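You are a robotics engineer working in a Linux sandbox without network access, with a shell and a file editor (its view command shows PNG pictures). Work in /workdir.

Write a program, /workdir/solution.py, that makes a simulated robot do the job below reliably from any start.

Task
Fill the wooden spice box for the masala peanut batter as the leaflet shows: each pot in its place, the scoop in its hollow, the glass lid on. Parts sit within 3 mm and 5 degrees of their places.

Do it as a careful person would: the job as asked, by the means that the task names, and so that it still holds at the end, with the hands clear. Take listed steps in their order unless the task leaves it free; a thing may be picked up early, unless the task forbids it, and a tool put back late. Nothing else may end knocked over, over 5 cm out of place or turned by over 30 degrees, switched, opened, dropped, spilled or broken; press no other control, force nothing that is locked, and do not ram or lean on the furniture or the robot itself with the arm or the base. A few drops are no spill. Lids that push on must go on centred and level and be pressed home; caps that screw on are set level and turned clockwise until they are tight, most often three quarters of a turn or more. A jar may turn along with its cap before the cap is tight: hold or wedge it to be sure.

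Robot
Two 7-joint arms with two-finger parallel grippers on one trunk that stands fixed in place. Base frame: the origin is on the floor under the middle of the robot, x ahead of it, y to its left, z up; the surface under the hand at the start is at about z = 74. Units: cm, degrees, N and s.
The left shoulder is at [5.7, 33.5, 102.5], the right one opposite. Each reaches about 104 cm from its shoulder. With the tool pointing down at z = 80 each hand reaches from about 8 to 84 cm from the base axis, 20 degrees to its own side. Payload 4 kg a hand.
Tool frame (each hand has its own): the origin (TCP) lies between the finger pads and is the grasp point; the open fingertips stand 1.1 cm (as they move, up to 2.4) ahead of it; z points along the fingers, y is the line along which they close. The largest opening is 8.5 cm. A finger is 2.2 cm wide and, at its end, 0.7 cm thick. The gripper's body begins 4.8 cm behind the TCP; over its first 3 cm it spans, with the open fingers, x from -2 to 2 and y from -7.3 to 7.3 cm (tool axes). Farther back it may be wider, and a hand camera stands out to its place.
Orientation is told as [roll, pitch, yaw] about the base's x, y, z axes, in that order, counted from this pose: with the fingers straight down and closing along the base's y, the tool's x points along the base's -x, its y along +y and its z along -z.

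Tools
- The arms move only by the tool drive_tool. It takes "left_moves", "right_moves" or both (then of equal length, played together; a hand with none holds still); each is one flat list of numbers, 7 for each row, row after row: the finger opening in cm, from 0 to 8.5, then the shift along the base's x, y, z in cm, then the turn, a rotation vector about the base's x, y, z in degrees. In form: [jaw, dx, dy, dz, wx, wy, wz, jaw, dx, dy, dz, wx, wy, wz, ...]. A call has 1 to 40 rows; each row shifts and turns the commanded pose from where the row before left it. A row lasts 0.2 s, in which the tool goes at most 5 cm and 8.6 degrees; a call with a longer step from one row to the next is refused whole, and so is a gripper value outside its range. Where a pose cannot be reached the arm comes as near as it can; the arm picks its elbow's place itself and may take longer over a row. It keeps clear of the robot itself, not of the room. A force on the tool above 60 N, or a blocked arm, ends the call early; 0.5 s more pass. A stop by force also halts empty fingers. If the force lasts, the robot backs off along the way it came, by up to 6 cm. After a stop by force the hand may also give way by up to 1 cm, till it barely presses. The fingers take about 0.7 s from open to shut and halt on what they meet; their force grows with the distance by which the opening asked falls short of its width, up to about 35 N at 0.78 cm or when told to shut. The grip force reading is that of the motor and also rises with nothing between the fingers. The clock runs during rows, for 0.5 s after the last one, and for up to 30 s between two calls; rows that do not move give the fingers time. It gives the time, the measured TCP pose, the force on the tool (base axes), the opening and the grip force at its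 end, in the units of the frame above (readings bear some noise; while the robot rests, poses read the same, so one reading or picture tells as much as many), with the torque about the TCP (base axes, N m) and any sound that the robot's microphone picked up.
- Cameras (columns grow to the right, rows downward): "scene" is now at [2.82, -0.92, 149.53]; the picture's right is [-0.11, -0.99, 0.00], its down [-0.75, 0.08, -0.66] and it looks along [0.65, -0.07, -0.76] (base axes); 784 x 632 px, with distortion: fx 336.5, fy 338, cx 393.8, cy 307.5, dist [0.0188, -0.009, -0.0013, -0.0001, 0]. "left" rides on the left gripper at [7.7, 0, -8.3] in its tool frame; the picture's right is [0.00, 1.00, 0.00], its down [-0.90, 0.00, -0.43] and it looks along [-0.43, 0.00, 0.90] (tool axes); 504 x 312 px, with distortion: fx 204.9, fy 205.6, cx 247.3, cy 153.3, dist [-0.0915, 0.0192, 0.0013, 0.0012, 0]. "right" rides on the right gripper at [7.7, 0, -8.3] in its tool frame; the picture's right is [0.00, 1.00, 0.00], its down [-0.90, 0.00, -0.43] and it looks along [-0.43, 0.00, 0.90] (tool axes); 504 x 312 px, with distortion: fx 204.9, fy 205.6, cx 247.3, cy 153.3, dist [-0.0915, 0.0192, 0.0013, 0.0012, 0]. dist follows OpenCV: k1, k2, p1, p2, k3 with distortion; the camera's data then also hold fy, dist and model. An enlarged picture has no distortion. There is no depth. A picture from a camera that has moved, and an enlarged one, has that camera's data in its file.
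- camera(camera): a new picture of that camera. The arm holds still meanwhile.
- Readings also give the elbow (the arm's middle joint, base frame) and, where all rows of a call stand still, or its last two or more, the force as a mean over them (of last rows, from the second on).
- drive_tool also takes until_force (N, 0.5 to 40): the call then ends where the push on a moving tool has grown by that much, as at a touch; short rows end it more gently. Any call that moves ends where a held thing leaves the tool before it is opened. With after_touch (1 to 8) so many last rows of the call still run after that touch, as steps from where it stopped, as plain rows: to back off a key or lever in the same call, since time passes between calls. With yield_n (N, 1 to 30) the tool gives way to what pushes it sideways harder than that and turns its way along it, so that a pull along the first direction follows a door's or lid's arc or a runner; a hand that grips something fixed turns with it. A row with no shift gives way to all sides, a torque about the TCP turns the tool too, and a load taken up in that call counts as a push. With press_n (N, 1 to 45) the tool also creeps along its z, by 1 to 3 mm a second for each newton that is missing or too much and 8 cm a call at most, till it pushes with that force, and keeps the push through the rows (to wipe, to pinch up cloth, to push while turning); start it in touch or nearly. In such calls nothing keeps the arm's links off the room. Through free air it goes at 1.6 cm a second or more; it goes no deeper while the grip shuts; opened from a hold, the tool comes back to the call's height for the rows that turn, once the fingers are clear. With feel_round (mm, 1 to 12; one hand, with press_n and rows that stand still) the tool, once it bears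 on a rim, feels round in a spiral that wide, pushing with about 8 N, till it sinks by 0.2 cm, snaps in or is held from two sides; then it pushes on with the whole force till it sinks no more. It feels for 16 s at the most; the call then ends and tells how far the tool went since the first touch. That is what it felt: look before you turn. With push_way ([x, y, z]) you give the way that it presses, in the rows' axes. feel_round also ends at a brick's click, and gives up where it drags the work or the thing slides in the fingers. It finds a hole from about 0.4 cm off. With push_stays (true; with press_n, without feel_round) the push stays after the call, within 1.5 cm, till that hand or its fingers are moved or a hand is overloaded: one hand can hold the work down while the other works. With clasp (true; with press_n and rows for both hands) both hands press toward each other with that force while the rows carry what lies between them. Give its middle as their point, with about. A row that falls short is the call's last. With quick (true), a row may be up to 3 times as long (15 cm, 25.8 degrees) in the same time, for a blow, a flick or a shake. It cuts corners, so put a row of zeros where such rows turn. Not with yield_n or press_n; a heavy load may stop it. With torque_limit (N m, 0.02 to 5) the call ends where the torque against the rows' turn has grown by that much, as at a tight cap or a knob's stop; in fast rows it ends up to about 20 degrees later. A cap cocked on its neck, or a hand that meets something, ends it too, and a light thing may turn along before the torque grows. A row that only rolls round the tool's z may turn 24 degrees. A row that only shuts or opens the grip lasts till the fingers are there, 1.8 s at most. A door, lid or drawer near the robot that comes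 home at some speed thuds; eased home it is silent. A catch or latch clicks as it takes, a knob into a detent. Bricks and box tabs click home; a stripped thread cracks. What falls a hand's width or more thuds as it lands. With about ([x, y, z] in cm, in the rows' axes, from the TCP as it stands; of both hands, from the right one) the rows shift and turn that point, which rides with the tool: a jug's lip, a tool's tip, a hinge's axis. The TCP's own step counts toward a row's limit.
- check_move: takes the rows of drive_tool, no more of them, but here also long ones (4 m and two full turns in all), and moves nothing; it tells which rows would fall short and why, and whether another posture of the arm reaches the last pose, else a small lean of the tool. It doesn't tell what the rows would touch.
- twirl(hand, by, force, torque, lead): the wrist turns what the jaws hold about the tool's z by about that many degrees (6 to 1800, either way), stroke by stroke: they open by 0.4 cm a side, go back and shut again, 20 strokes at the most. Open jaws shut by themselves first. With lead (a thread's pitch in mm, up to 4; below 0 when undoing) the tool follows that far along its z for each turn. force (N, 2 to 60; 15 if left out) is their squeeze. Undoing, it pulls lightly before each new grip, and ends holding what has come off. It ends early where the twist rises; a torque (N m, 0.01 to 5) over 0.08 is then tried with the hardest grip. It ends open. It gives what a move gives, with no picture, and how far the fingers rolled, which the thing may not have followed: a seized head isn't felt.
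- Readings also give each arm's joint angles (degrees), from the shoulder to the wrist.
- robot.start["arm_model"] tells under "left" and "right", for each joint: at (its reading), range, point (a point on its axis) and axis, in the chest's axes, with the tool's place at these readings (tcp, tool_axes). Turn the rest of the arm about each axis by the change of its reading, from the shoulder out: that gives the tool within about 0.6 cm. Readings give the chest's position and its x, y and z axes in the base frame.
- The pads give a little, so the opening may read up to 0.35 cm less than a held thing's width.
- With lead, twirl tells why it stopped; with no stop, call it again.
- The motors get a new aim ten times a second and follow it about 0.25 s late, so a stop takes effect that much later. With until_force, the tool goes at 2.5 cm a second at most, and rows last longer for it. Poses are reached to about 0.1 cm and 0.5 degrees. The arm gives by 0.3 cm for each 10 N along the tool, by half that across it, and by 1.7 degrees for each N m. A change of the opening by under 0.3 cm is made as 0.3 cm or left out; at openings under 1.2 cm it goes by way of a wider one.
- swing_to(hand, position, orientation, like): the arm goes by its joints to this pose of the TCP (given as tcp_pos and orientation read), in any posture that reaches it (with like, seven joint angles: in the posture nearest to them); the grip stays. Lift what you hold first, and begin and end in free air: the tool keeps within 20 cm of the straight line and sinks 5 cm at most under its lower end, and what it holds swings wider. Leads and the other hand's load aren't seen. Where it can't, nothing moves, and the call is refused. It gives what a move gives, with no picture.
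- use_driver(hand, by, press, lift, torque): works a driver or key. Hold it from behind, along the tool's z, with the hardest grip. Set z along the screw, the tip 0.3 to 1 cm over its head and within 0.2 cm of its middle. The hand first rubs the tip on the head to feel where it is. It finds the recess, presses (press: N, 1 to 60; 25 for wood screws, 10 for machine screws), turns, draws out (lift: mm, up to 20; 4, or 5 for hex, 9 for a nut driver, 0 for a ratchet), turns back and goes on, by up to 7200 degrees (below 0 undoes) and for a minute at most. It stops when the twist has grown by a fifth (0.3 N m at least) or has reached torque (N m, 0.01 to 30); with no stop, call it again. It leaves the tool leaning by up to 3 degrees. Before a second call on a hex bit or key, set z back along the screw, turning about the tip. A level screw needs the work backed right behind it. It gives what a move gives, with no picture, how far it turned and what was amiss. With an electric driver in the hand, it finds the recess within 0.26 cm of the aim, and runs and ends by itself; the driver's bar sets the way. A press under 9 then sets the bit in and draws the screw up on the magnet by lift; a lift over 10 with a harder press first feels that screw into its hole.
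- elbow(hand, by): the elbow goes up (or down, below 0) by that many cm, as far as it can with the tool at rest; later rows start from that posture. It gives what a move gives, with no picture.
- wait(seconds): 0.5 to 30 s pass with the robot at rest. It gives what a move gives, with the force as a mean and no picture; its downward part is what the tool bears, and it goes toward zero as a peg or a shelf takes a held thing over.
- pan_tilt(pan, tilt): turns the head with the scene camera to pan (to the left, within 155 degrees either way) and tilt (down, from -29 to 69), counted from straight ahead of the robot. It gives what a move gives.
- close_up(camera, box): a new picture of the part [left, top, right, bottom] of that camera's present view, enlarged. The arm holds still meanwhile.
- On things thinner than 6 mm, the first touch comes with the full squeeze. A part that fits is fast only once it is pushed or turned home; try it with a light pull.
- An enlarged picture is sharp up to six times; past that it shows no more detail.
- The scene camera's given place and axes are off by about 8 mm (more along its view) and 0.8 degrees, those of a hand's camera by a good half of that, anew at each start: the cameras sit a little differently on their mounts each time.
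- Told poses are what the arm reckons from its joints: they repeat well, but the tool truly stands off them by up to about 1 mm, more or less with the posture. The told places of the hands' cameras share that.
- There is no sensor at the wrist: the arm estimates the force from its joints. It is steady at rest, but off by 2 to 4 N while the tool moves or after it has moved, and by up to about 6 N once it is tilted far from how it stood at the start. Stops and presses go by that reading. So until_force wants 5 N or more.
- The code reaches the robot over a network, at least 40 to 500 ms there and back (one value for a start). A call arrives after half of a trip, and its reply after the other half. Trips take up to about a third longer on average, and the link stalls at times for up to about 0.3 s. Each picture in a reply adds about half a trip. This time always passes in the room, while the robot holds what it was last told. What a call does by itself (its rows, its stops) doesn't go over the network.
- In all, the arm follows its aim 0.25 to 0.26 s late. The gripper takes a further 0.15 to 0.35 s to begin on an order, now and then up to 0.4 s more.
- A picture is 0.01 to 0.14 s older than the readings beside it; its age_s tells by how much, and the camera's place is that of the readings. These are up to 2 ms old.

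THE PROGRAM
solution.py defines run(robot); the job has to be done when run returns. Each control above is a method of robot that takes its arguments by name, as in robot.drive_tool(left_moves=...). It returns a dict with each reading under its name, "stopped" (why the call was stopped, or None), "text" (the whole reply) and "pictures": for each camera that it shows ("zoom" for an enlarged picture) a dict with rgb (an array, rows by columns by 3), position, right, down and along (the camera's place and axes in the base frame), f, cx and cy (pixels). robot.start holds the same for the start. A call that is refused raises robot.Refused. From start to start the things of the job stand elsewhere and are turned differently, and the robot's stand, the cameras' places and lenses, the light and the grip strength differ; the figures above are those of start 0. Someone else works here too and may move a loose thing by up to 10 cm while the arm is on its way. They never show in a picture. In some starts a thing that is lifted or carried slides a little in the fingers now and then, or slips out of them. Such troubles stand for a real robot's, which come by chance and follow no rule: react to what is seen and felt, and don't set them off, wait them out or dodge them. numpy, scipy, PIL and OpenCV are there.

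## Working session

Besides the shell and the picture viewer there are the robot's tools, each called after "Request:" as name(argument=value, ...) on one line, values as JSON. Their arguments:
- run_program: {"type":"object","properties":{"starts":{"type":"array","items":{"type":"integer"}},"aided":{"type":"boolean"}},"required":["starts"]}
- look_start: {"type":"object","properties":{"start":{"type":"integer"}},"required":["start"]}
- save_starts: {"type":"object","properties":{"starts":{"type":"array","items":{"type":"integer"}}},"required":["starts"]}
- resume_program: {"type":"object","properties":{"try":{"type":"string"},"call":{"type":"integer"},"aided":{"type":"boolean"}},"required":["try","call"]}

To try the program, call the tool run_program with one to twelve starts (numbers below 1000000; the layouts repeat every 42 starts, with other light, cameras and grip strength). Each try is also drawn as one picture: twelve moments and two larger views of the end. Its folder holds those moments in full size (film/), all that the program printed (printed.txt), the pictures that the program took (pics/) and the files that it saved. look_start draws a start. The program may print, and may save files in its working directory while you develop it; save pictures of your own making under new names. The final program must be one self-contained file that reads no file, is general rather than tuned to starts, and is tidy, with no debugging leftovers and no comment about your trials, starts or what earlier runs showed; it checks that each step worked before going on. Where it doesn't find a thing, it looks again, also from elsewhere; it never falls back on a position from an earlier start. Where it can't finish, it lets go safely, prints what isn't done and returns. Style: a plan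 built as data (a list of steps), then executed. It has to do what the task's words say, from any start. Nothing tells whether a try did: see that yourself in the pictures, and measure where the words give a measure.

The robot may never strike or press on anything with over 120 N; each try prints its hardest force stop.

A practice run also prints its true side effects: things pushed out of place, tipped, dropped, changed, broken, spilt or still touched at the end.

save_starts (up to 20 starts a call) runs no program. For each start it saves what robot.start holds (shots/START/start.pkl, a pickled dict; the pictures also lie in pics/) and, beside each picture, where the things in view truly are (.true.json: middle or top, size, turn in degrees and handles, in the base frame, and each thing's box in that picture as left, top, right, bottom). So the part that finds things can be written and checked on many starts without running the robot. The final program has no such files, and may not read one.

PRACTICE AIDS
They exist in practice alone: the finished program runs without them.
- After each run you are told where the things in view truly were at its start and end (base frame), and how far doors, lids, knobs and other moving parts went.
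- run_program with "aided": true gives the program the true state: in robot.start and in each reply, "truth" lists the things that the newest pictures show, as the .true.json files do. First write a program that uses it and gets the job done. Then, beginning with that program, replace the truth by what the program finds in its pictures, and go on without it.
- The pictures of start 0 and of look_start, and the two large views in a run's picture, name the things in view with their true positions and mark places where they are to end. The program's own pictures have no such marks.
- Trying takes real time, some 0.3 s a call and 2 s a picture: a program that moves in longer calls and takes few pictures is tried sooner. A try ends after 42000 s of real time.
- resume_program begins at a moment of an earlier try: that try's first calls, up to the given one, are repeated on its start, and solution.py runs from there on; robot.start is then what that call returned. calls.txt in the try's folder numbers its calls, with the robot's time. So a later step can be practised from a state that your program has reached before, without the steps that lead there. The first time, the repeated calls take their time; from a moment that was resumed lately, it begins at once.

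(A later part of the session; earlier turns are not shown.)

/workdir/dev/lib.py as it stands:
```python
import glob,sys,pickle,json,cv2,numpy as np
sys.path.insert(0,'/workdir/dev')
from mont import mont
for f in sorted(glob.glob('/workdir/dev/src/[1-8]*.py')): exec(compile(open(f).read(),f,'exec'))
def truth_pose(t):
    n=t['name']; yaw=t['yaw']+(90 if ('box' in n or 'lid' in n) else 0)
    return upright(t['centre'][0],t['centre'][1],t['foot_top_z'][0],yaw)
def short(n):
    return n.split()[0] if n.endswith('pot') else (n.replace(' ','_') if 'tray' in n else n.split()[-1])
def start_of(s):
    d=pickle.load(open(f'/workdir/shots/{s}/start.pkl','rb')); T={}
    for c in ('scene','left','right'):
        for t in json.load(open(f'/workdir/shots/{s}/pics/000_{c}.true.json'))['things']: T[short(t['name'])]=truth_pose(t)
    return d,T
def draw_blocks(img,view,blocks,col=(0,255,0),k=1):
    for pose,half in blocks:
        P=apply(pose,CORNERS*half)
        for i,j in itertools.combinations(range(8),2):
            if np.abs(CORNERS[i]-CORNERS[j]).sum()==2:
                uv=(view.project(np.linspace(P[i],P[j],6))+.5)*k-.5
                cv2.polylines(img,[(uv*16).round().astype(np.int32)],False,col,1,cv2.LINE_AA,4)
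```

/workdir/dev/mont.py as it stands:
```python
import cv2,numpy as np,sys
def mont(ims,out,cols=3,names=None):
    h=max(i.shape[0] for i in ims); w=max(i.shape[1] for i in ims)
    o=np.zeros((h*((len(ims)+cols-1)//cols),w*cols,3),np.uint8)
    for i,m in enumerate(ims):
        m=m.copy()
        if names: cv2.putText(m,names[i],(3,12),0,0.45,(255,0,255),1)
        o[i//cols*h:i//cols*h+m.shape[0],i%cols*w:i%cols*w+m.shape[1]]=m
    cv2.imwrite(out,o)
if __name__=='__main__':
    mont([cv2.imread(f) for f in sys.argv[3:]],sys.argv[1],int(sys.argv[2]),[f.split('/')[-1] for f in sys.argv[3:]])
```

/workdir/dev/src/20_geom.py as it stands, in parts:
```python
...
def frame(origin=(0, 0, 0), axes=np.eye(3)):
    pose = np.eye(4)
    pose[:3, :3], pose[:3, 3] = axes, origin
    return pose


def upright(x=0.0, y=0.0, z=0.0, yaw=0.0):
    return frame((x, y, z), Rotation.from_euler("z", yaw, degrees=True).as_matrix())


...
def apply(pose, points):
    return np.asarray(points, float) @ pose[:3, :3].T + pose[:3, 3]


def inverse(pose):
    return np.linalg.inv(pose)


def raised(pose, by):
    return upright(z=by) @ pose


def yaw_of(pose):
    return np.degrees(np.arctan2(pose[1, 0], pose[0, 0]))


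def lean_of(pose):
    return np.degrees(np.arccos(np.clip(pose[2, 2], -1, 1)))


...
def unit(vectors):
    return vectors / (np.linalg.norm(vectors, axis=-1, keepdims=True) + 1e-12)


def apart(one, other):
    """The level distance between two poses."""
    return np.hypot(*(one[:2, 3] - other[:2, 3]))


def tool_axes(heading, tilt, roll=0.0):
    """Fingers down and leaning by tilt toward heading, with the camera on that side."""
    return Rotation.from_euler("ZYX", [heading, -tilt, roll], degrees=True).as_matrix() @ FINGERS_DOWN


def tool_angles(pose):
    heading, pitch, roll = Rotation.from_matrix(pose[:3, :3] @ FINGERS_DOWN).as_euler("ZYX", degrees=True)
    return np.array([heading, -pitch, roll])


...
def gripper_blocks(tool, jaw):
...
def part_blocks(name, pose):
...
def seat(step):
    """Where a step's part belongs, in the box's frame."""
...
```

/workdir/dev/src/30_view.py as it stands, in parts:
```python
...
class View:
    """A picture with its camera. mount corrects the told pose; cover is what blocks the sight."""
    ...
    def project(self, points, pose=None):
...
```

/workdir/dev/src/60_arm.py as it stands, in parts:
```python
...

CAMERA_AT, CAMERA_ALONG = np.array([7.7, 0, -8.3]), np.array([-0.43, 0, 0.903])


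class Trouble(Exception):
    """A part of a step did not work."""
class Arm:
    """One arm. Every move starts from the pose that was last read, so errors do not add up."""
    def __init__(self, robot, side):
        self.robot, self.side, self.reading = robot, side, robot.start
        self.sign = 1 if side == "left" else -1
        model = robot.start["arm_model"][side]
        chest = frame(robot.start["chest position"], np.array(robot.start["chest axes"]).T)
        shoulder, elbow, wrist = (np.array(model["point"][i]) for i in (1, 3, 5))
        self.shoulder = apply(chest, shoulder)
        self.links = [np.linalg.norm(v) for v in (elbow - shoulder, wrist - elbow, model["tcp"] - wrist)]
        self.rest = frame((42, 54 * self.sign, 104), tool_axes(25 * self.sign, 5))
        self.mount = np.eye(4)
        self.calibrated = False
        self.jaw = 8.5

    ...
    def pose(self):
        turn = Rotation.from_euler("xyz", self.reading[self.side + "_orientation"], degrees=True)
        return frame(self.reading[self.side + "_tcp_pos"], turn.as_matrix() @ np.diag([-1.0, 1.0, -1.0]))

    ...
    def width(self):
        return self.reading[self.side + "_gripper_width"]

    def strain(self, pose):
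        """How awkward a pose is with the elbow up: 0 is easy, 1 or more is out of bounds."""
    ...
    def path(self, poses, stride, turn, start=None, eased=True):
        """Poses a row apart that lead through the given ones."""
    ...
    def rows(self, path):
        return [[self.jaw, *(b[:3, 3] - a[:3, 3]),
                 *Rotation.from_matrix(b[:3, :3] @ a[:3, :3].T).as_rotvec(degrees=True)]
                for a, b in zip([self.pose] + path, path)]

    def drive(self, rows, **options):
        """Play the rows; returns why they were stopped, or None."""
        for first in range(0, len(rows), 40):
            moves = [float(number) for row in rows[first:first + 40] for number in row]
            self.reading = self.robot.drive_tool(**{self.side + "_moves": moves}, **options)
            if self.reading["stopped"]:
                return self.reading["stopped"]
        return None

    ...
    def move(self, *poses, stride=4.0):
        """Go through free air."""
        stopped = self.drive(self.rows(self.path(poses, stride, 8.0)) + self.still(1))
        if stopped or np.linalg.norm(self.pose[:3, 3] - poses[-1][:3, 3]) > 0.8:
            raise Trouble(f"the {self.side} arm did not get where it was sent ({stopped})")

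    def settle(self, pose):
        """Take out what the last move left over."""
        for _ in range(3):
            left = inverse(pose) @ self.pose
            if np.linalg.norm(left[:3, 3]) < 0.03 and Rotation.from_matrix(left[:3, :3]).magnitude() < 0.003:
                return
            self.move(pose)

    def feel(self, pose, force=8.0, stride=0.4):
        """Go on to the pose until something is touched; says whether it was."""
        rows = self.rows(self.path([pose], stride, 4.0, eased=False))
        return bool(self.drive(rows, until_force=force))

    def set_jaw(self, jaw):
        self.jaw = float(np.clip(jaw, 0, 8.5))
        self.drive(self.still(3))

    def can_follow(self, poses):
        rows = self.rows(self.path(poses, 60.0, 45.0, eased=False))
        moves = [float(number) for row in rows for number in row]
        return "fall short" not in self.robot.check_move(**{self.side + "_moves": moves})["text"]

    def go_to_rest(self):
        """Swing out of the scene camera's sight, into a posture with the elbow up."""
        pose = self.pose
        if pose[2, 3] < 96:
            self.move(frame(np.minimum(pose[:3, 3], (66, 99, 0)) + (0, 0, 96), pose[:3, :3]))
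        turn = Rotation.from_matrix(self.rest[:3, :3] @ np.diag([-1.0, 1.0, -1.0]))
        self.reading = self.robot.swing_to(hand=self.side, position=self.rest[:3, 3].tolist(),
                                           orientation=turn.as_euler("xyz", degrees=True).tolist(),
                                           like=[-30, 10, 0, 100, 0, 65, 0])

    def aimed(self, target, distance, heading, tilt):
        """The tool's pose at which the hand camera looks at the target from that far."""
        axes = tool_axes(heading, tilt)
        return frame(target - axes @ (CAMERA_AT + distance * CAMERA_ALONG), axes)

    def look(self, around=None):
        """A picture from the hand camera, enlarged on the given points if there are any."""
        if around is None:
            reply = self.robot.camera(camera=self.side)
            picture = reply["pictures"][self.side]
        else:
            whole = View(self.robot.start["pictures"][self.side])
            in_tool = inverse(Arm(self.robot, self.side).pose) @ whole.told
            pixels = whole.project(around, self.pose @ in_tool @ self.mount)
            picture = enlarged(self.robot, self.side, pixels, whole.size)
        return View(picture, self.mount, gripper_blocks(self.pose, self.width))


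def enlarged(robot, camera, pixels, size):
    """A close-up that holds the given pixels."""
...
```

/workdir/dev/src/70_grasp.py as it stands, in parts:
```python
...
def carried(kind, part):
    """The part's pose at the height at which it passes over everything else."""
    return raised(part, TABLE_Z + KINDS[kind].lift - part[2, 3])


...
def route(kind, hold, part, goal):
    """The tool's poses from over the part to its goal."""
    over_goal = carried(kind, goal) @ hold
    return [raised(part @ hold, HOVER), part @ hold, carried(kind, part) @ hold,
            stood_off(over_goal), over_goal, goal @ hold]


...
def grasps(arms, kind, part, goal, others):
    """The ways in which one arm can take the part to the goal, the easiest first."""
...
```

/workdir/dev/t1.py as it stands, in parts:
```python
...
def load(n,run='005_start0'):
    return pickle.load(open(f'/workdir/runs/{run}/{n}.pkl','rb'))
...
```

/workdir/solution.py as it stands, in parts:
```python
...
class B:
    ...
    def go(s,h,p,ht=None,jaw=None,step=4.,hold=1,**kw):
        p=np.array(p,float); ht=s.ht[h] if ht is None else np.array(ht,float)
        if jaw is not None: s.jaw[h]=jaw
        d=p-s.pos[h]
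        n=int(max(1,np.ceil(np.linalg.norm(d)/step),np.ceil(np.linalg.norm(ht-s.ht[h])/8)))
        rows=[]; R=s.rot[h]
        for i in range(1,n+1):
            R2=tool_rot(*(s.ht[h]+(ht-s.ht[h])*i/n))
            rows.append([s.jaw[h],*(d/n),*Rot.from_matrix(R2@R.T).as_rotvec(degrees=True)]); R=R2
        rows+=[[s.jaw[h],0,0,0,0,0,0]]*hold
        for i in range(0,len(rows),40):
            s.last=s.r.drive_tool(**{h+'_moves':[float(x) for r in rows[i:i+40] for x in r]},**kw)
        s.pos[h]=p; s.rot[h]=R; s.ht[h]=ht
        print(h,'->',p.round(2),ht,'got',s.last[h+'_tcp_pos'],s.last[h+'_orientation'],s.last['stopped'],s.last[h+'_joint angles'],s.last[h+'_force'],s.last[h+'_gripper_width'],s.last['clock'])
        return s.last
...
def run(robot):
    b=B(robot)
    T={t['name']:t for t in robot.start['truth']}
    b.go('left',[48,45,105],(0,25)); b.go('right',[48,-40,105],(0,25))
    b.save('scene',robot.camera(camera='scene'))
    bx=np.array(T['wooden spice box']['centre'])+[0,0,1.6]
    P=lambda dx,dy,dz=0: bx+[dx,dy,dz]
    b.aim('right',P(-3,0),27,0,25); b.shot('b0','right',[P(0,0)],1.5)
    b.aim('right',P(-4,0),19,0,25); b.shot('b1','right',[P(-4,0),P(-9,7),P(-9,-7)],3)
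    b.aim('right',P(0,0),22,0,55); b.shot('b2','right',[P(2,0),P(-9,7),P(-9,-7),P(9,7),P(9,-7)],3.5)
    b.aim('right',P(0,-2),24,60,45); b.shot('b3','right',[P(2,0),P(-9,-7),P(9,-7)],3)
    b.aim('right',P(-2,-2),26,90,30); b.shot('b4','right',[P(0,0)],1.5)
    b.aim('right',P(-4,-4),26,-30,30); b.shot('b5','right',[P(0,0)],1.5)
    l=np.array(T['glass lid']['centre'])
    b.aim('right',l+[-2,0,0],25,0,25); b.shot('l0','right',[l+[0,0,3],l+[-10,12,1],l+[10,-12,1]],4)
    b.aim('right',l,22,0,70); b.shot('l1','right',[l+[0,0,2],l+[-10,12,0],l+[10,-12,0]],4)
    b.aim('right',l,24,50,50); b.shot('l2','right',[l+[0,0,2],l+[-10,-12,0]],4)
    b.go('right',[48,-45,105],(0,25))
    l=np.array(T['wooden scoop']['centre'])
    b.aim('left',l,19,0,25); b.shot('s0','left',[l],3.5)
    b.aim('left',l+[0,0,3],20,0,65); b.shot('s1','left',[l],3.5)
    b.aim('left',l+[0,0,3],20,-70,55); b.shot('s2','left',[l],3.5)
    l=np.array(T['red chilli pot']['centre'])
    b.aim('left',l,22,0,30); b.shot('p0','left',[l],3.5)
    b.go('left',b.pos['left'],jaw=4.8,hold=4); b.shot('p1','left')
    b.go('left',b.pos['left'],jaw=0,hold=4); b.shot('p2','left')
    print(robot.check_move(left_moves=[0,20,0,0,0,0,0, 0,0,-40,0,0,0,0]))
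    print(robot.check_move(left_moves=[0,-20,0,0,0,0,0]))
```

```bash
cd /workdir/dev/src; python3 - <<'EOF'
s=open('60_arm.py').read()
a=s.index("    def go_to_rest"); b=s.index("    def aimed")
s=s[:a]+'''    def go_to_rest(self):
        """Get out of the way of the other arm and of the scene camera."""
        if np.linalg.norm(self.pose[:3, 3] - self.rest[:3, 3]) < 1:
            return
        if self.pose[2, 3] < TRAVEL_Z:
            self.drive(self.rows(self.path([raised(self.pose, TRAVEL_Z - self.pose[2, 3])], 3.0, 8.0)))
        if self.pose[2, 3] < 95:
            way = self.pose[:2, 3] - self.shoulder[:2]
            nearer = self.shoulder[:2] + unit(way) * min(np.linalg.norm(way), 54)
            heading = np.degrees(np.arctan2(way[1], way[0]))
            self.drive(self.rows(self.path([frame((*nearer, 97), tool_axes(heading, 10))], 4.0, 8.0)))
        turn = Rotation.from_matrix(self.rest[:3, :3] @ np.diag([-1.0, 1.0, -1.0]))
        self.reading = self.robot.swing_to(hand=self.side, position=self.rest[:3, 3].tolist(),
                                           orientation=turn.as_euler("xyz", degrees=True).tolist(),
                                           like=ELBOW_UP)

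'''+s[b:]
s=s.replace('''np.array([-0.43, 0, 0.903])
''','''np.array([-0.43, 0, 0.903])
ELBOW_UP = [-30, 10, 0, 100, 0, 65, 0]
TRAVEL_Z = 87.0
''')
s=s.replace('''        self.mount = np.eye(4)
        self.calibrated''','''        self.lens = View(robot.start["pictures"][side])
        self.camera = inverse(self.pose) @ self.lens.told
        self.mount = np.eye(4)
        self.calibrated''')
s=s.replace('''            reply = self.robot.camera(camera=self.side)
            picture = reply["pictures"][self.side]
        else:
            whole = View(self.robot.start["pictures"][self.side])
            in_tool = inverse(Arm(self.robot, self.side).pose) @ whole.told
            pixels = whole.project(around, self.pose @ in_tool @ self.mount)
            picture = enlarged(self.robot, self.side, pixels, whole.size)
''','''            picture = self.robot.camera(camera=self.side)["pictures"][self.side]
        else:
            pixels = self.lens.project(around, self.pose @ self.camera @ self.mount)
            picture = enlarged(self.robot, self.side, pixels, self.lens.size)
''')
open('60_arm.py','w').write(s)
EOF
cat > ../proto.py <<'EOF'
# ---- prototype job on truth
LOG=[]
class Rec:
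    def __init__(s,robot): s.r=robot; s.start=robot.start; s.Refused=robot.Refused; s.truth={}; s.tag=''; s.extra={}; s.last=robot.start; s.note(robot.start)
    def note(s,rep):
        for t in rep.get('truth',[]):
            n=t['name']; k=n.split()[0] if n.endswith('pot') else (n.replace(' ','_') if 'tray' in n else n.split()[-1])
            s.truth[k]=t
        if 'left_tcp_pos' in rep: s.last=rep
        for c,p in rep.get('pictures',{}).items():
            q=dict(p); q['rgb']=cv2.imencode('.png',p['rgb'])[1]
            LOG.append(dict(tag=s.tag,cam=c,pic=q,truth=dict(s.truth),reading={k:v for k,v in s.last.items() if k not in('pictures','truth','text','arm_model')},**s.extra))
    def pose(s,k):
        t=s.truth[k]; return upright(t['centre'][0],t['centre'][1],t['foot_top_z'][0],t['yaw']+(90 if k in('box','lid') else 0))
    def __getattr__(s,n):
        def f(**kw):
            rep=getattr(s.r,n)(**kw); s.note(rep)
            if n in('drive_tool','swing_to'):
                h=kw.get('hand') or ('left' if 'left_moves' in kw else 'right')
                extra=[l for l in rep['text'].split('\n') if not l.startswith(('clock','left_','right_','chest','head')) and 'joints allow' not in l]
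                print('   ',n[:5],h[0],len(kw.get(h+'_moves',[]))//7,rep['clock'],rep[h+'_tcp_pos'],rep[h+'_orientation'],'w',rep[h+'_gripper_width'],rep[h+'_gripper_force'],'F',rep[h+'_force'],'J',[round(x) for x in rep[h+'_joint angles']],rep['stopped'] or '',extra or '')
            return rep
        return f
def show(p): return np.round([*p[:3,3],yaw_of(p),lean_of(p)],2).tolist()
def calibration_poses(arm,box):
    middle=apply(box,(0,0,BOX_TOP)); way=middle-arm.shoulder; ahead=np.degrees(np.arctan2(way[1],way[0])); poses=[]
    for turn,tilt in ((-55,35),(0,25),(55,35)):
        options=[]
        for less,lean,back in itertools.product((1,.8,.6),range(10,46,5),range(-4,15,2)):
            pose=arm.aimed(middle-back*unit(way*(1,1,0)),27,ahead+turn*less,lean)
            options.append((2*arm.strain(pose)**2+(1-less)*2+abs(lean-tilt)/30+abs(back-3)/12,len(options),pose))
        poses.append(min(options)[2])
    return poses
def run(robot):
    import pickle,traceback
    rec=Rec(robot)
    try: job(rec)
    except Exception: traceback.print_exc(file=__import__('sys').stdout)
    pickle.dump(LOG,open('log.pkl','wb'))
def job(robot):
    arms=[Arm(robot,'left'),Arm(robot,'right')]
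    def tag(t,arm=None,**kw): robot.tag=t; robot.extra=dict(side=arm and arm.side,mount=arm and arm.mount,**kw)
    for a in arms: a.go_to_rest()
    tag('scene'); sc=View(robot.camera(camera='scene')['pictures']['scene'])
    for y in(-45,-5,35):
        tag('scenez'); enlarged(robot,'scene',sc.project(np.array([(x,y+d,z) for x in(46,88) for d in(-27,27) for z in(74,80)])),sc.size)
    box=robot.pose('box')
    for a in arms:
        V=[]
        for p in calibration_poses(a,box):
            a.move(p); tag('cal',a); V.append(a.look())
        f=fit(V,BOX,box,freedom=(3,3,.05,.002,.002,20),reaches=(.9,.6,.4,.25,.12),mount_freedom=(.4,)*6)
        a.mount=f.mount; box=f.pose
        print('cal',a.side,show(box),show(robot.pose('box')),f.mount[:3,3].round(2),Rotation.from_matrix(f.mount[:3,:3]).as_rotvec(degrees=True).round(2),round(f.support,2),f.count)
        if a is arms[0]: a.go_to_rest()
    done=[]
    for st in PLAN:
      for attempt in range(3):
        part=robot.pose(st.name); K=KINDS[st.kind]
        others=[b for n in robot.truth if n!=st.name and 'tray' not in n for b in part_blocks(n,robot.pose(n))]
        G=grasps(arms,st.kind,part,box@seat(st),others)
        if not G: print('no grasp',st.name); break
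        g=G[0]; a=g.arm
        for o in arms:
            if o is not a: o.go_to_rest()
        R=route(st.kind,g.hold,part,box@seat(st)@upright(yaw=g.turn))
        print('==',st.name,a.side,round(g.cost,2),tool_angles(R[1]).round(),tool_angles(R[-1]).round(),g.jaw,a.can_follow(R),[round(a.strain(p),2) for p in R])
        a.jaw=g.jaw; a.move(R[0]); tag('hover',a,name=st.name); v=a.look()
        now=robot.pose(st.name)
        if apart(now,part)>.3: print('MOVED',show(part),show(now)); continue
        if st.kind!='lid': a.look(apply(part,CORNERS*(6,6,2.5)*(1 if st.kind=='scoop' else .75)+(0,0,2.5)))
        a.move(raised(R[1],2.8)); a.settle(raised(R[1],2.8))
        t=a.feel(R[1]); tag('open',a,name=st.name); a.look()
        now=robot.pose(st.name)
        if apart(now,part)>.3 or t: print('MOVED/TOUCH',show(part),show(now),t); a.move(R[0]); continue
        a.set_jaw(max(0,K.width-1.0)); hold=inverse(part)@a.pose
        tag('shut',a,name=st.name,hold=hold); a.look()
        a.move(R[2],stride=2.); tag('lifted',a,name=st.name,hold=hold); a.look()
        a.move(R[3],stride=3.); tag('standoff',a,name=st.name,hold=hold); v=a.look()
        if st.kind!='lid': a.look(apply(a.pose@inverse(hold),CORNERS*((6.5,2.5,1) if st.kind=='scoop' else (3.4,3.4,2.5))+(0,0,1 if st.kind=='scoop' else 2.5)))
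        tr=robot.truth[st.name]; print('held',show(a.pose@inverse(hold)),tr['centre'],tr['yaw'],tr['tilt'],tr['foot_top_z'])
        blocks=[b for n in done for b in part_blocks(n,robot.pose(n))]+part_blocks(st.name,a.pose@inverse(hold))
        f=fit([v],BOX,box,freedom=(1,1,.1,.1,.1,3),reaches=(.4,.25,.12),blocks=blocks)
        print('box',show(f.pose),round(f.support,2),f.count,show(robot.pose('box')))
        if f.count>12: box=upright(*f.pose[:3,3],yaw_of(f.pose))
        goal=box@seat(st)@upright(yaw=g.turn)@hold
        depth={'pot':2.6,'scoop':1.0,'lid':3.6}[st.kind]
        a.move(carried(st.kind,goal@inverse(hold))@hold,raised(goal,depth+.6),stride=2.5); a.settle(raised(goal,depth+.6))
        tag('over',a,name=st.name,hold=hold); a.look()
        t=a.feel(raised(goal,-.5),stride=.3); print('touch',t,(a.pose[:3,3]-goal[:3,3]).round(2))
        a.set_jaw(K.width+.7 if st.kind!='scoop' else a.width+.6)
        a.move(raised(a.pose,HOVER),stride=2.); a.set_jaw(7.5); tag('placed',a,name=st.name); a.look()
        tr=robot.truth[st.name]; print('placed',show(box@seat(st)),tr['centre'],tr['yaw'],tr['tilt'],tr['foot_top_z'])
        done.append(st.name); break
    for a in arms: a.go_to_rest()
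    tag('end'); enlarged(robot,'scene',sc.project(apply(box,CORNERS*(15,15,4)+(0,0,4))),sc.size)
EOF
cat [1-7]*.py ../proto.py > /workdir/solution.py
```

```text
(no output)
```

Request:
run_program(starts=[8], aided=true)

```text
start 8: the program ran to its end; ended at 522 s after 346 calls; force stops 0; side effects: none; picture: runs/006_start8/film.png
truly, at the start (base frame, cm): wooden spice box middle [69.7, -6.9, 75.6], turned -89.0 degrees; red chilli pot middle [64.1, 18.9, 77.3], turned -143.0 degrees; white salt pot middle [79.8, 40.7, 76.5], turned -34.0 degrees; green mint pot middle [58.5, -27.4, 77.3], turned -89.0 degrees; blue cumin pot middle [58.0, 29.7, 77.3], turned -129.0 degrees; yellow turmeric pot middle [67.5, -55.2, 76.5], turned 39.0 degrees; black pepper pot middle [77.8, 10.7, 77.3], turned -76.0 degrees; pink rock salt pot middle [58.5, -35.8, 77.3], turned -88.0 degrees; purple carom pot middle [71.9, 30.0, 77.3], turned 46.0 degrees; orange chaat pot middle [72.7, 21.0, 77.3], turned -92.0 degrees; wooden scoop middle [53.4, 0.9, 74.8], turned 100.0 degrees; glass lid middle [74.9, -35.8, 78.0], turned 0.0 degrees; spice tray middle [69.7, 21.0, 74.7], turned -90.0 degrees; lid tray middle [70.5, -35.8, 74.7], turned -90.0 degrees
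truly, at the end (base frame, cm): wooden spice box middle [69.6, -6.9, 75.6], turned -89.0 degrees; red chilli pot middle [78.1, 0.0, 77.1], turned -179.0 degrees; white salt pot middle [78.2, -6.8, 77.1], turned -89.0 degrees; green mint pot middle [78.3, -13.5, 77.1], turned -179.0 degrees; blue cumin pot middle [71.4, 0.0, 77.1], turned 180.0 degrees; yellow turmeric pot middle [71.5, -6.9, 77.1], turned 0.0 degrees; black pepper pot middle [71.5, -13.6, 77.1], turned -89.0 degrees; pink rock salt pot middle [64.6, -0.2, 77.1], turned -89.0 degrees; purple carom pot middle [64.6, -7.0, 77.1], turned 91.0 degrees; orange chaat pot middle [64.8, -13.7, 77.1], turned -89.0 degrees; wooden scoop middle [60.1, -7.0, 77.4], turned -89.0 degrees; glass lid middle [69.7, -6.8, 79.2], turned -89.0 degrees; lid tray middle [70.5, -35.8, 74.7], turned -90.0 degrees
4, 56]  
    drive r 2 488.6 [74.59, -36.19, 84.84] [0.0, 19.9, -120.0] w 5.51 0.1 F [-3.3, 1.2, 0.8] J [-27, 64, -47, 53, 26, 64, 56]  
    drive r 7 490.8 [74.67, -36.28, 82.07] [0.0, 19.9, -120.0] w 5.51 0.0 F [-2.4, 0.8, 1.1] J [-28, 66, -46, 55, 26, 61, 56]  
    drive r 3 493.0 [74.65, -36.22, 82.06] [-0.1, 19.9, -119.9] w 2.35 38.4 F [-2.6, 0.9, 0.9] J [-27, 66, -46, 54, 26, 62, 56]  
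    drive r 7 495.4 [74.69, -36.19, 88.67] [0.3, 20.0, -120.3] w 2.35 38.6 F [-2.9, 1.5, -2.1] J [-27, 62, -47, 51, 24, 68, 56]  
    drive r 15 499.5 [64.01, -3.67, 88.6] [0.2, 20.0, 150.8] w 2.35 38.9 F [0.2, 0.6, -2.1] J [35, 48, 0, 67, 21, 59, -74]  
held [64.43, -3.95, 81.34, 0.6, 0.3] [64.4, -4.0, 84.6] -89.0 1 [81.2, 88.0]
box [69.8, -7.23, 74.01, -1.26, 0.01] 0.4 4 [69.6, -6.9, 74.0, 1.0, 0.0]
    drive r 7 501.9 [69.33, -6.71, 87.45] [-0.4, 20.1, 150.2] w 2.35 38.6 F [-1.8, 0.5, -2.4] J [30, 52, 0, 60, 20, 59, -69]  
    drive r 2 503.1 [69.33, -6.73, 87.43] [-0.1, 19.6, 150.3] w 2.35 38.6 F [-1.4, 0.5, -3.3] J [30, 53, 0, 59, 20, 60, -68]  
    drive r 2 504.2 [69.29, -6.66, 87.52] [0.1, 20.2, 150.8] w 2.35 39.0 F [-1.0, 1.3, -3.5] J [30, 52, 0, 59, 20, 60, -68]  
    drive r 2 505.3 [69.29, -6.63, 87.4] [-0.3, 20.0, 150.2] w 2.35 39.1 F [-0.2, 1.1, -3.4] J [30, 52, 0, 59, 20, 59, -69]  
    drive r 16 509.8 [69.31, -6.62, 83.29] [-0.4, 19.5, 150.4] w 2.35 39.3 F [-0.6, 0.2, -2.3] J [29, 55, -2, 62, 22, 55, -71] stopped in row 16 (right hand): the force on the tool changed by as much as was asked; the commanded pose now lies on the row's line, as far along as the tool got ["stopped in row 16 (right hand): the force on the tool changed by as much as was asked; the commanded pose now lies on the row's line, as far along as the tool got"]
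touch True [0.02 0.05 0.06]
    drive r 3 511.5 [69.32, -6.61, 83.29] [0.1, 19.7, 150.5] w 3.08 0.1 F [-0.7, -0.2, 0.5] J [30, 55, -1, 61, 22, 56, -71]  
    drive r 7 513.6 [69.3, -6.65, 90.3] [0.1, 19.7, 150.5] w 3.08 0.2 F [0.0, -0.4, -0.4] J [29, 51, -2, 56, 21, 64, -68]  
    drive r 3 515.8 [69.3, -6.65, 90.29] [0.1, 19.7, 150.5] w 7.56 0.0 F [0.0, -0.3, -0.4] J [29, 51, -2, 56, 21, 64, -68]  
placed [69.71, -6.92, 75.97, 0.39, 0.0] [69.7, -6.8, 79.2] -89.0 0 [76.0, 82.5]
    drive r 9 518.6 [55.44, -12.54, 96.98] [-0.2, 10.1, -157.0] w 7.56 0.1 F [-1.5, 1.6, -0.8] J [6, 30, -25, 86, 15, 58, -11]  
    swing r 0 521.3 [41.94, -53.96, 104.05] [0.0, 5.1, 155.2] w 7.56 0.1 F [0.5, -0.6, -1.0] J [-32, 12, -1, 94, 0, 69, 6]
```

```bash
cd /workdir/runs/006_start8; ls -la log.pkl; grep -v '^    ' printed.txt | cut -c1-170; awk '/== red/,/== white/' printed.txt | cut -c1-175
```

```text
-rw-r--r-- 1 agent agent 27203517 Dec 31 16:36 log.pkl
cal left [69.66, -6.9, 73.95, 0.35, 0.0] [69.7, -6.9, 74.0, 1.0, 0.0] [-0.22 -0.3  -0.72] [-0.38 -0.37  0.29] 1.0 304
cal right [69.71, -6.89, 73.95, 0.39, 0.0] [69.7, -6.9, 74.0, 1.0, 0.0] [-0.12 -0.07  0.29] [ 0.33 -0.23  0.12] 1.0 306
== red left 0.13 [37. 30.  0.] [ 0. 30. -0.] 7.2 True [0.0, 0.0, 0.0, 0.0, 0.0, 0.0]
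held [72.3, -0.14, 81.41, -179.9, 0.61] [72.2, -0.1, 83.9] -180.0 1 [81.4, 86.4]
box [69.56, -6.88, 74.0, 0.32, 0.04] 1.0 50 [69.7, -6.9, 74.0, 1.0, 0.0]
touch True [-0.02  0.   -0.01]
placed [78.12, -0.04, 74.6, 0.32, 0.0] [78.1, 0.0, 77.1] -179.0 0 [74.6, 79.6]
== white left 0.27 [56. 35.  0.] [ 0. 35.  0.] 7.2 True [0.0, 0.0, 0.0, 0.0, np.float64(0.16), np.float64(0.04)]
MOVED/TOUCH [79.8, 40.7, 74.0, -34.0, 0.0] [87.1, 46.8, 74.0, -35.0, 0.0] False
== white left 0.61 [55. 45.  0.] [ 0. 45.  0.] 7.2 True [np.float64(0.27), np.float64(0.23), np.float64(0.28), np.float64(0.02), 0.0, np.float64(0.13)]
held [72.21, -6.94, 81.39, -90.25, 0.37] [72.2, -6.9, 83.9] -90.0 0 [81.4, 86.5]
box [69.53, -6.87, 74.02, 0.55, 0.01] 0.78 14 [69.6, -6.9, 74.0, 1.0, 0.0]
touch False [ 0.04 -0.06 -0.05]
placed [78.13, -6.78, 74.62, 0.55, 0.0] [78.2, -6.8, 77.1] -89.0 0 [74.6, 79.6]
== green right 0.13 [91. 20.  0.] [ 1. 20.  0.] 7.2 True [np.float64(0.08), np.float64(0.18), np.float64(0.09), 0.0, 0.0, 0.0]
held [72.29, -13.65, 81.4, -179.53, 0.51] [72.2, -13.6, 83.9] -179.0 1 [81.4, 86.5]
box [69.68, -6.85, 74.02, 0.49, 0.03] 1.0 44 [69.6, -6.9, 74.0, 1.0, 0.0]
touch False [ 0.01  0.06 -0.02]
placed [78.34, -13.58, 74.62, 0.49, 0.0] [78.3, -13.5, 77.1] -179.0 0 [74.6, 79.6]
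== blue left 0.06 [51. 20.  0.] [ 0. 20.  0.] 7.2 True [0.0, np.float64(0.0), 0.0, 0.0, 0.0, 0.0]
held [65.37, -0.1, 81.37, -179.37, 0.31] [65.4, 0.0, 83.9] -180.0 0 [81.4, 86.4]
box [69.6, -6.93, 74.01, 0.29, 0.06] 0.96 48 [69.6, -6.9, 74.0, 1.0, 0.0]
touch True [-0.03 -0.   -0.03]
placed [71.37, -0.12, 74.61, 0.29, 0.0] [71.3, 0.0, 77.1] 180.0 0 [74.6, 79.6]
== yellow right 0.05 [39. 15.  0.] [ 0. 15.  0.] 7.2 True [0.0, 0.0, 0.0, 0.0, 0.0, 0.0]
held [65.57, -6.92, 81.23, 0.42, 0.35] [65.6, -6.9, 83.7] 0.0 0 [81.2, 86.2]
box [69.66, -6.92, 74.0, 0.4, 0.02] 0.93 26 [69.6, -6.9, 74.0, 1.0, 0.0]
touch True [0.03 0.02 0.01]
placed [71.46, -6.91, 74.6, 0.4, 0.0] [71.5, -6.9, 77.1] 0.0 0 [74.6, 79.6]
== black left 0.21 [14. 35.  0.] [ 0. 35.  0.] 7.2 True [0.0, np.float64(0.09), 0.0, 0.0, np.float64(0.07), 0.0]
held [65.48, -13.83, 81.32, -89.27, 0.38] [65.5, -13.7, 83.8] -89.0 0 [81.3, 86.3]
box [69.65, -6.9, 73.98, 0.32, 0.03] 0.78 25 [69.6, -6.9, 74.0, 1.0, 0.0]
touch False [ 0.04 -0.06  0.04]
placed [71.48, -13.69, 74.58, 0.32, 0.0] [71.5, -13.6, 77.1] -89.0 0 [74.6, 79.6]
== pink right 0.05 [92. 10.  0.] [90. 10.  0.] 7.2 True [np.float64(0.03), np.float64(0.08), np.float64(0.03), 0.0, 0.0, 0.0]
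held [64.59, -6.16, 81.39, -89.52, 0.14] [64.6, -6.2, 83.9] -89.0 0 [81.4, 86.4]
box [69.69, -6.93, 73.95, 0.37, 0.01] 1.0 28 [69.6, -6.9, 74.0, 1.0, 0.0]
touch True [ 0.01 -0.03  0.07]
placed [64.64, -0.16, 74.55, 0.37, 0.0] [64.6, -0.2, 77.1] -89.0 0 [74.6, 79.6]
== purple left 0.05 [-44.  20.  -0.] [ 0. 20. -0.] 7.2 True [0.0, 0.0, 0.0, 0.0, 0.0, 0.0]
held [58.75, -6.98, 81.35, 89.67, 0.31] [58.7, -7.0, 83.9] 90.0 0 [81.3, 86.4]
box [69.69, -6.89, 73.98, 0.49, 0.01] 0.93 27 [69.6, -6.9, 74.0, 1.0, 0.0]
touch False [-0.03  0.03  0.04]
placed [64.69, -6.94, 74.58, 0.49, 0.0] [64.6, -7.0, 77.1] 91.0 0 [74.6, 79.6]
== orange left 0.12 [-2. 20. -0.] [ 0. 20. -0.] 7.2 True [0.0, np.float64(0.13), 0.0, 0.0, np.float64(0.3), np.float64(0.11)]
held [58.76, -13.75, 81.41, -89.77, 0.14] [58.8, -13.7, 83.9] -90.0 0 [81.4, 86.4]
box [69.71, -6.92, 73.97, 0.39, 0.02] 0.9 28 [69.6, -6.9, 74.0, 1.0, 0.0]
touch True [ 0.04 -0.05  0.04]
placed [64.76, -13.76, 74.57, 0.39, 0.0] [64.8, -13.7, 77.1] -89.0 0 [74.6, 79.6]
== scoop right 0.42 [-80.   5.  -0.] [90.  5. -0.] 2.8 True [np.float64(0.3), np.float64(0.32), np.float64(0.3), 0.0, 0.0, 0.0]
held [60.11, -13.02, 82.08, -89.9, 0.0] [60.1, -13.0, 82.9] -90.0 0 [82.1, 83.7]
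box [69.74, -6.9, 73.92, 0.32, 0.01] 0.79 11 [69.6, -6.9, 74.0, 1.0, 0.0]
touch True [-0.03  0.04  0.44]
placed [60.11, -6.99, 76.17, -89.61, 0.0] [60.1, -7.0, 77.4] -89.0 0 [76.6, 78.2]
== lid right 0.1 [60. 20.  0.] [-30.  20.   0.] 5.5 True [0.0, 0.0, 0.0, 0.0, 0.0, 0.0]
held [64.43, -3.95, 81.34, 0.6, 0.3] [64.4, -4.0, 84.6] -89.0 1 [81.2, 88.0]
box [69.8, -7.23, 74.01, -1.26, 0.01] 0.4 4 [69.6, -6.9, 74.0, 1.0, 0.0]
touch True [0.02 0.05 0.06]
placed [69.71, -6.92, 75.97, 0.39, 0.0] [69.7, -6.8, 79.2] -89.0 0 [76.0, 82.5]
== red left 0.13 [37. 30.  0.] [ 0. 30. -0.] 7.2 True [0.0, 0.0, 0.0, 0.0, 0.0, 0.0]
    drive l 15 55.4 [63.53, 18.39, 87.13] [-0.2, 29.9, -143.1] w 7.24 0.1 F [-0.4, 1.5, -1.8] J [34, 41, 9, 90, 33, 41, -88]  
    drive l 5 58.0 [63.53, 18.56, 82.9] [0.1, 30.2, -142.8] w 7.24 0.0 F [-0.3, 1.2, -0.6] J [35, 45, 12, 93, 34, 35, -92]  
    drive l 2 59.1 [63.57, 18.5, 82.97] [-0.3, 29.9, -143.0] w 7.24 0.0 F [0.8, -0.3, -0.5] J [34, 45, 11, 92, 34, 36, -91]  
    drive l 2 60.3 [63.56, 18.47, 83.01] [0.2, 30.3, -142.8] w 7.24 0.0 F [0.0, 0.0, -0.1] J [35, 44, 12, 92, 34, 35, -92]  
    drive l 2 61.4 [63.63, 18.51, 82.97] [0.1, 29.8, -143.3] w 7.24 0.1 F [-0.3, 0.9, -0.6] J [34, 44, 11, 92, 34, 35, -91]  
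    drive l 8 63.7 [63.56, 18.48, 80.14] [0.1, 29.8, -142.8] w 7.24 0.0 F [0.0, 0.5, -1.3] J [35, 48, 13, 93, 34, 32, -93]  
    drive l 3 66.0 [63.55, 18.48, 80.15] [0.1, 29.7, -142.8] w 4.81 35.9 F [-0.2, 0.6, -0.9] J [35, 48, 13, 93, 34, 32, -93]  
    drive l 7 68.4 [63.55, 18.54, 86.73] [-0.4, 30.1, -143.1] w 4.81 36.3 F [0.6, 0.8, -2.1] J [33, 41, 9, 91, 34, 40, -88]  
    drive l 10 71.4 [71.56, -0.11, 86.75] [0.5, 30.2, -179.5] w 4.81 35.9 F [0.6, -0.4, -1.4] J [30, 51, -7, 69, 34, 39, -56]  
held [72.3, -0.14, 81.41, -179.9, 0.61] [72.2, -0.1, 83.9] -180.0 1 [81.4, 86.4]
box [69.56, -6.88, 74.0, 0.32, 0.04] 1.0 50 [69.7, -6.9, 74.0, 1.0, 0.0]
    drive l 10 74.8 [77.4, -0.05, 83.15] [0.2, 29.7, -179.6] w 4.81 35.7 F [-0.2, -0.3, -1.1] J [27, 61, -10, 54, 34, 43, -50]  
    drive l 2 75.9 [77.4, -0.06, 83.14] [-0.4, 29.7, -179.4] w 4.81 36.8 F [-1.3, -0.3, -1.3] J [27, 61, -9, 54, 34, 44, -51]  
    drive l 2 77.0 [77.5, -0.05, 83.23] [0.3, 29.7, -179.6] w 4.81 36.0 F [0.1, -0.2, -1.8] J [26, 61, -10, 54, 34, 43, -50]  
    drive l 2 78.1 [77.39, -0.03, 83.08] [0.3, 29.7, -179.6] w 4.81 36.2 F [0.9, -1.0, -1.8] J [27, 61, -10, 54, 34, 43, -50]  
    drive l 13 82.1 [77.41, -0.04, 79.94] [0.2, 29.7, -179.2] w 4.81 36.0 F [0.6, -0.2, -0.4] J [27, 63, -8, 55, 34, 40, -53] stopped in row 13 (left hand): the force on the t
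touch True [-0.02  0.   -0.01]
    drive l 3 83.6 [77.43, 0.03, 79.93] [0.2, 29.7, -179.2] w 5.48 0.1 F [0.2, -0.7, -1.2] J [27, 63, -8, 55, 34, 40, -53]  
    drive l 7 85.7 [77.37, 0.02, 86.9] [0.2, 29.7, -179.2] w 5.48 0.0 F [0.4, 0.6, -2.4] J [27, 58, -10, 52, 32, 47, -48]  
    drive l 3 87.4 [77.38, 0.02, 86.93] [0.2, 29.7, -179.2] w 7.48 0.1 F [0.4, 0.6, -2.4] J [27, 58, -10, 52, 32, 47, -48]  
placed [78.12, -0.04, 74.6, 0.32, 0.0] [78.1, 0.0, 77.1] -179.0 0 [74.6, 79.6]
== white left 0.27 [56. 35.  0.] [ 0. 35.  0.] 7.2 True [0.0, 0.0, 0.0, 0.0, np.float64(0.16), np.float64(0.04)]
```

View /workdir/runs/006_start8/film.png

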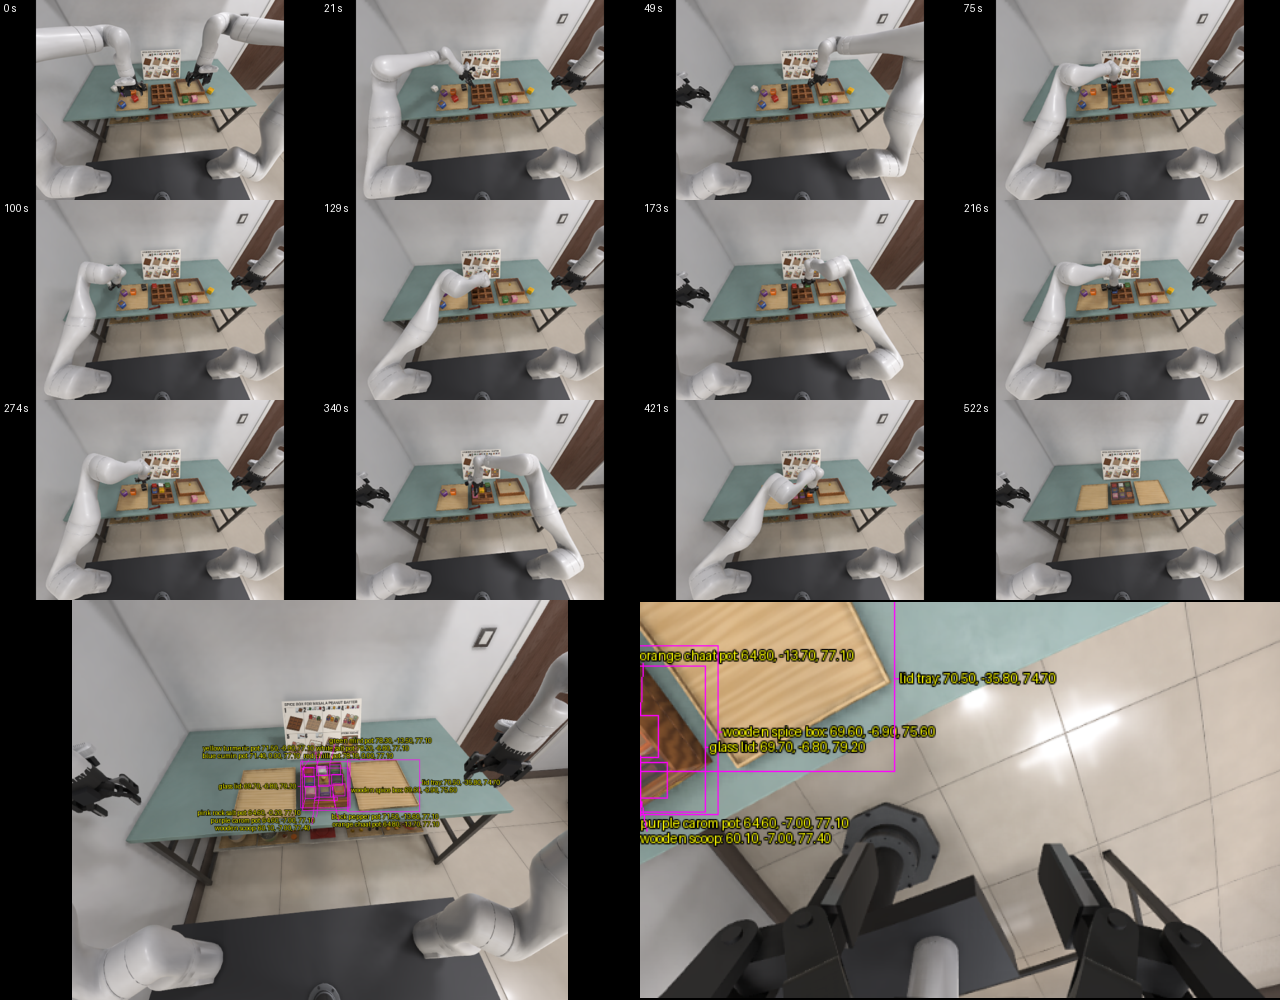

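```bash
cd /workdir/dev; cat >> lib.py <<'EOF'
def log_of(run):
    L=pickle.load(open(f'/workdir/runs/{run}/log.pkl','rb'))
    return L
def tool_of(e):
    r=e['reading']; h=e['side']
    return frame(r[h+'_tcp_pos'],Rotation.from_euler('xyz',r[h+'_orientation'],degrees=True).as_matrix()@np.diag([-1.,1,-1]))
def view_of(e):
    p=dict(e['pic']); p['rgb']=cv2.imdecode(p['rgb'],1)
    if e.get('side'): return View(p,e['mount'],gripper_blocks(tool_of(e),e['reading'][e['side']+'_gripper_width']))
    return View(p)
def bgr(v): return np.clip(v.rgb,0,255).astype(np.uint8)[...,::-1].copy()
def truths(e): return {k:truth_pose(t) for k,t in e['truth'].items()}
EOF
cat > t3.py <<'EOF'
from lib import *
L=log_of('006_start8')
def get(n,t,z=False): return [e for e in L if e.get('name')==n and e['tag']==t and (e['cam']=='zoom')==z][-1]
S=[('black','hover',0),('black','standoff',0),('black','standoff',1),('orange','open',0),('orange','standoff',0),('orange','standoff',1),('white','standoff',0),('scoop','standoff',0),('scoop','placed',0),('lid','open',0),('lid','standoff',0),('lid','over',0)]
mont([bgr(view_of(get(*s))) for s in S],'/workdir/pics/m2.png',3,[str(s) for s in S])
EOF
python3 t3.py; awk '/== scoop/,/== lid/' ../runs/006_start8/printed.txt | cut -c1-115 | sed -n '7,9p;15,19p'
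```

```text
    drive r 8 453.0 [53.44, 0.63, 76.6] [-0.2, 4.9, 100.2] w 2.75 0.0 F [-0.2, 0.3, 0.7] J [39, 55, 2, 73, 3, 54, -
    drive r 3 455.3 [53.44, 0.64, 76.63] [-0.3, 4.9, 100.3] w 1.11 35.5 F [-0.2, 0.3, 0.7] J [39, 55, 2, 73, 3, 54,
    drive r 8 457.9 [53.49, 0.71, 84.83] [0.2, 4.8, 99.8] w 1.11 35.3 F [-0.4, -0.1, -0.9] J [38, 49, 1, 69, 4, 65,
    drive r 2 469.5 [60.15, -6.78, 80.38] [-0.3, 4.8, -89.7] w 1.11 35.2 F [0.0, -0.4, 0.0] J [4, 60, -43, 71, 37, 
    drive r 2 470.6 [60.07, -6.67, 80.49] [-0.2, 5.3, -89.1] w 1.11 35.6 F [-0.8, -1.3, -0.2] J [3, 59, -44, 71, 37
    drive r 8 473.2 [60.08, -6.68, 79.24] [-0.3, 4.7, -89.1] w 1.11 35.4 F [-1.0, -1.2, 1.2] J [4, 60, -42, 71, 37,
touch True [-0.03  0.04  0.44]
    drive r 3 474.9 [60.09, -6.68, 79.25] [-0.4, 4.7, -89.2] w 1.65 0.0 F [-1.1, -1.1, 1.2] J [4, 60, -42, 71, 37, 
```

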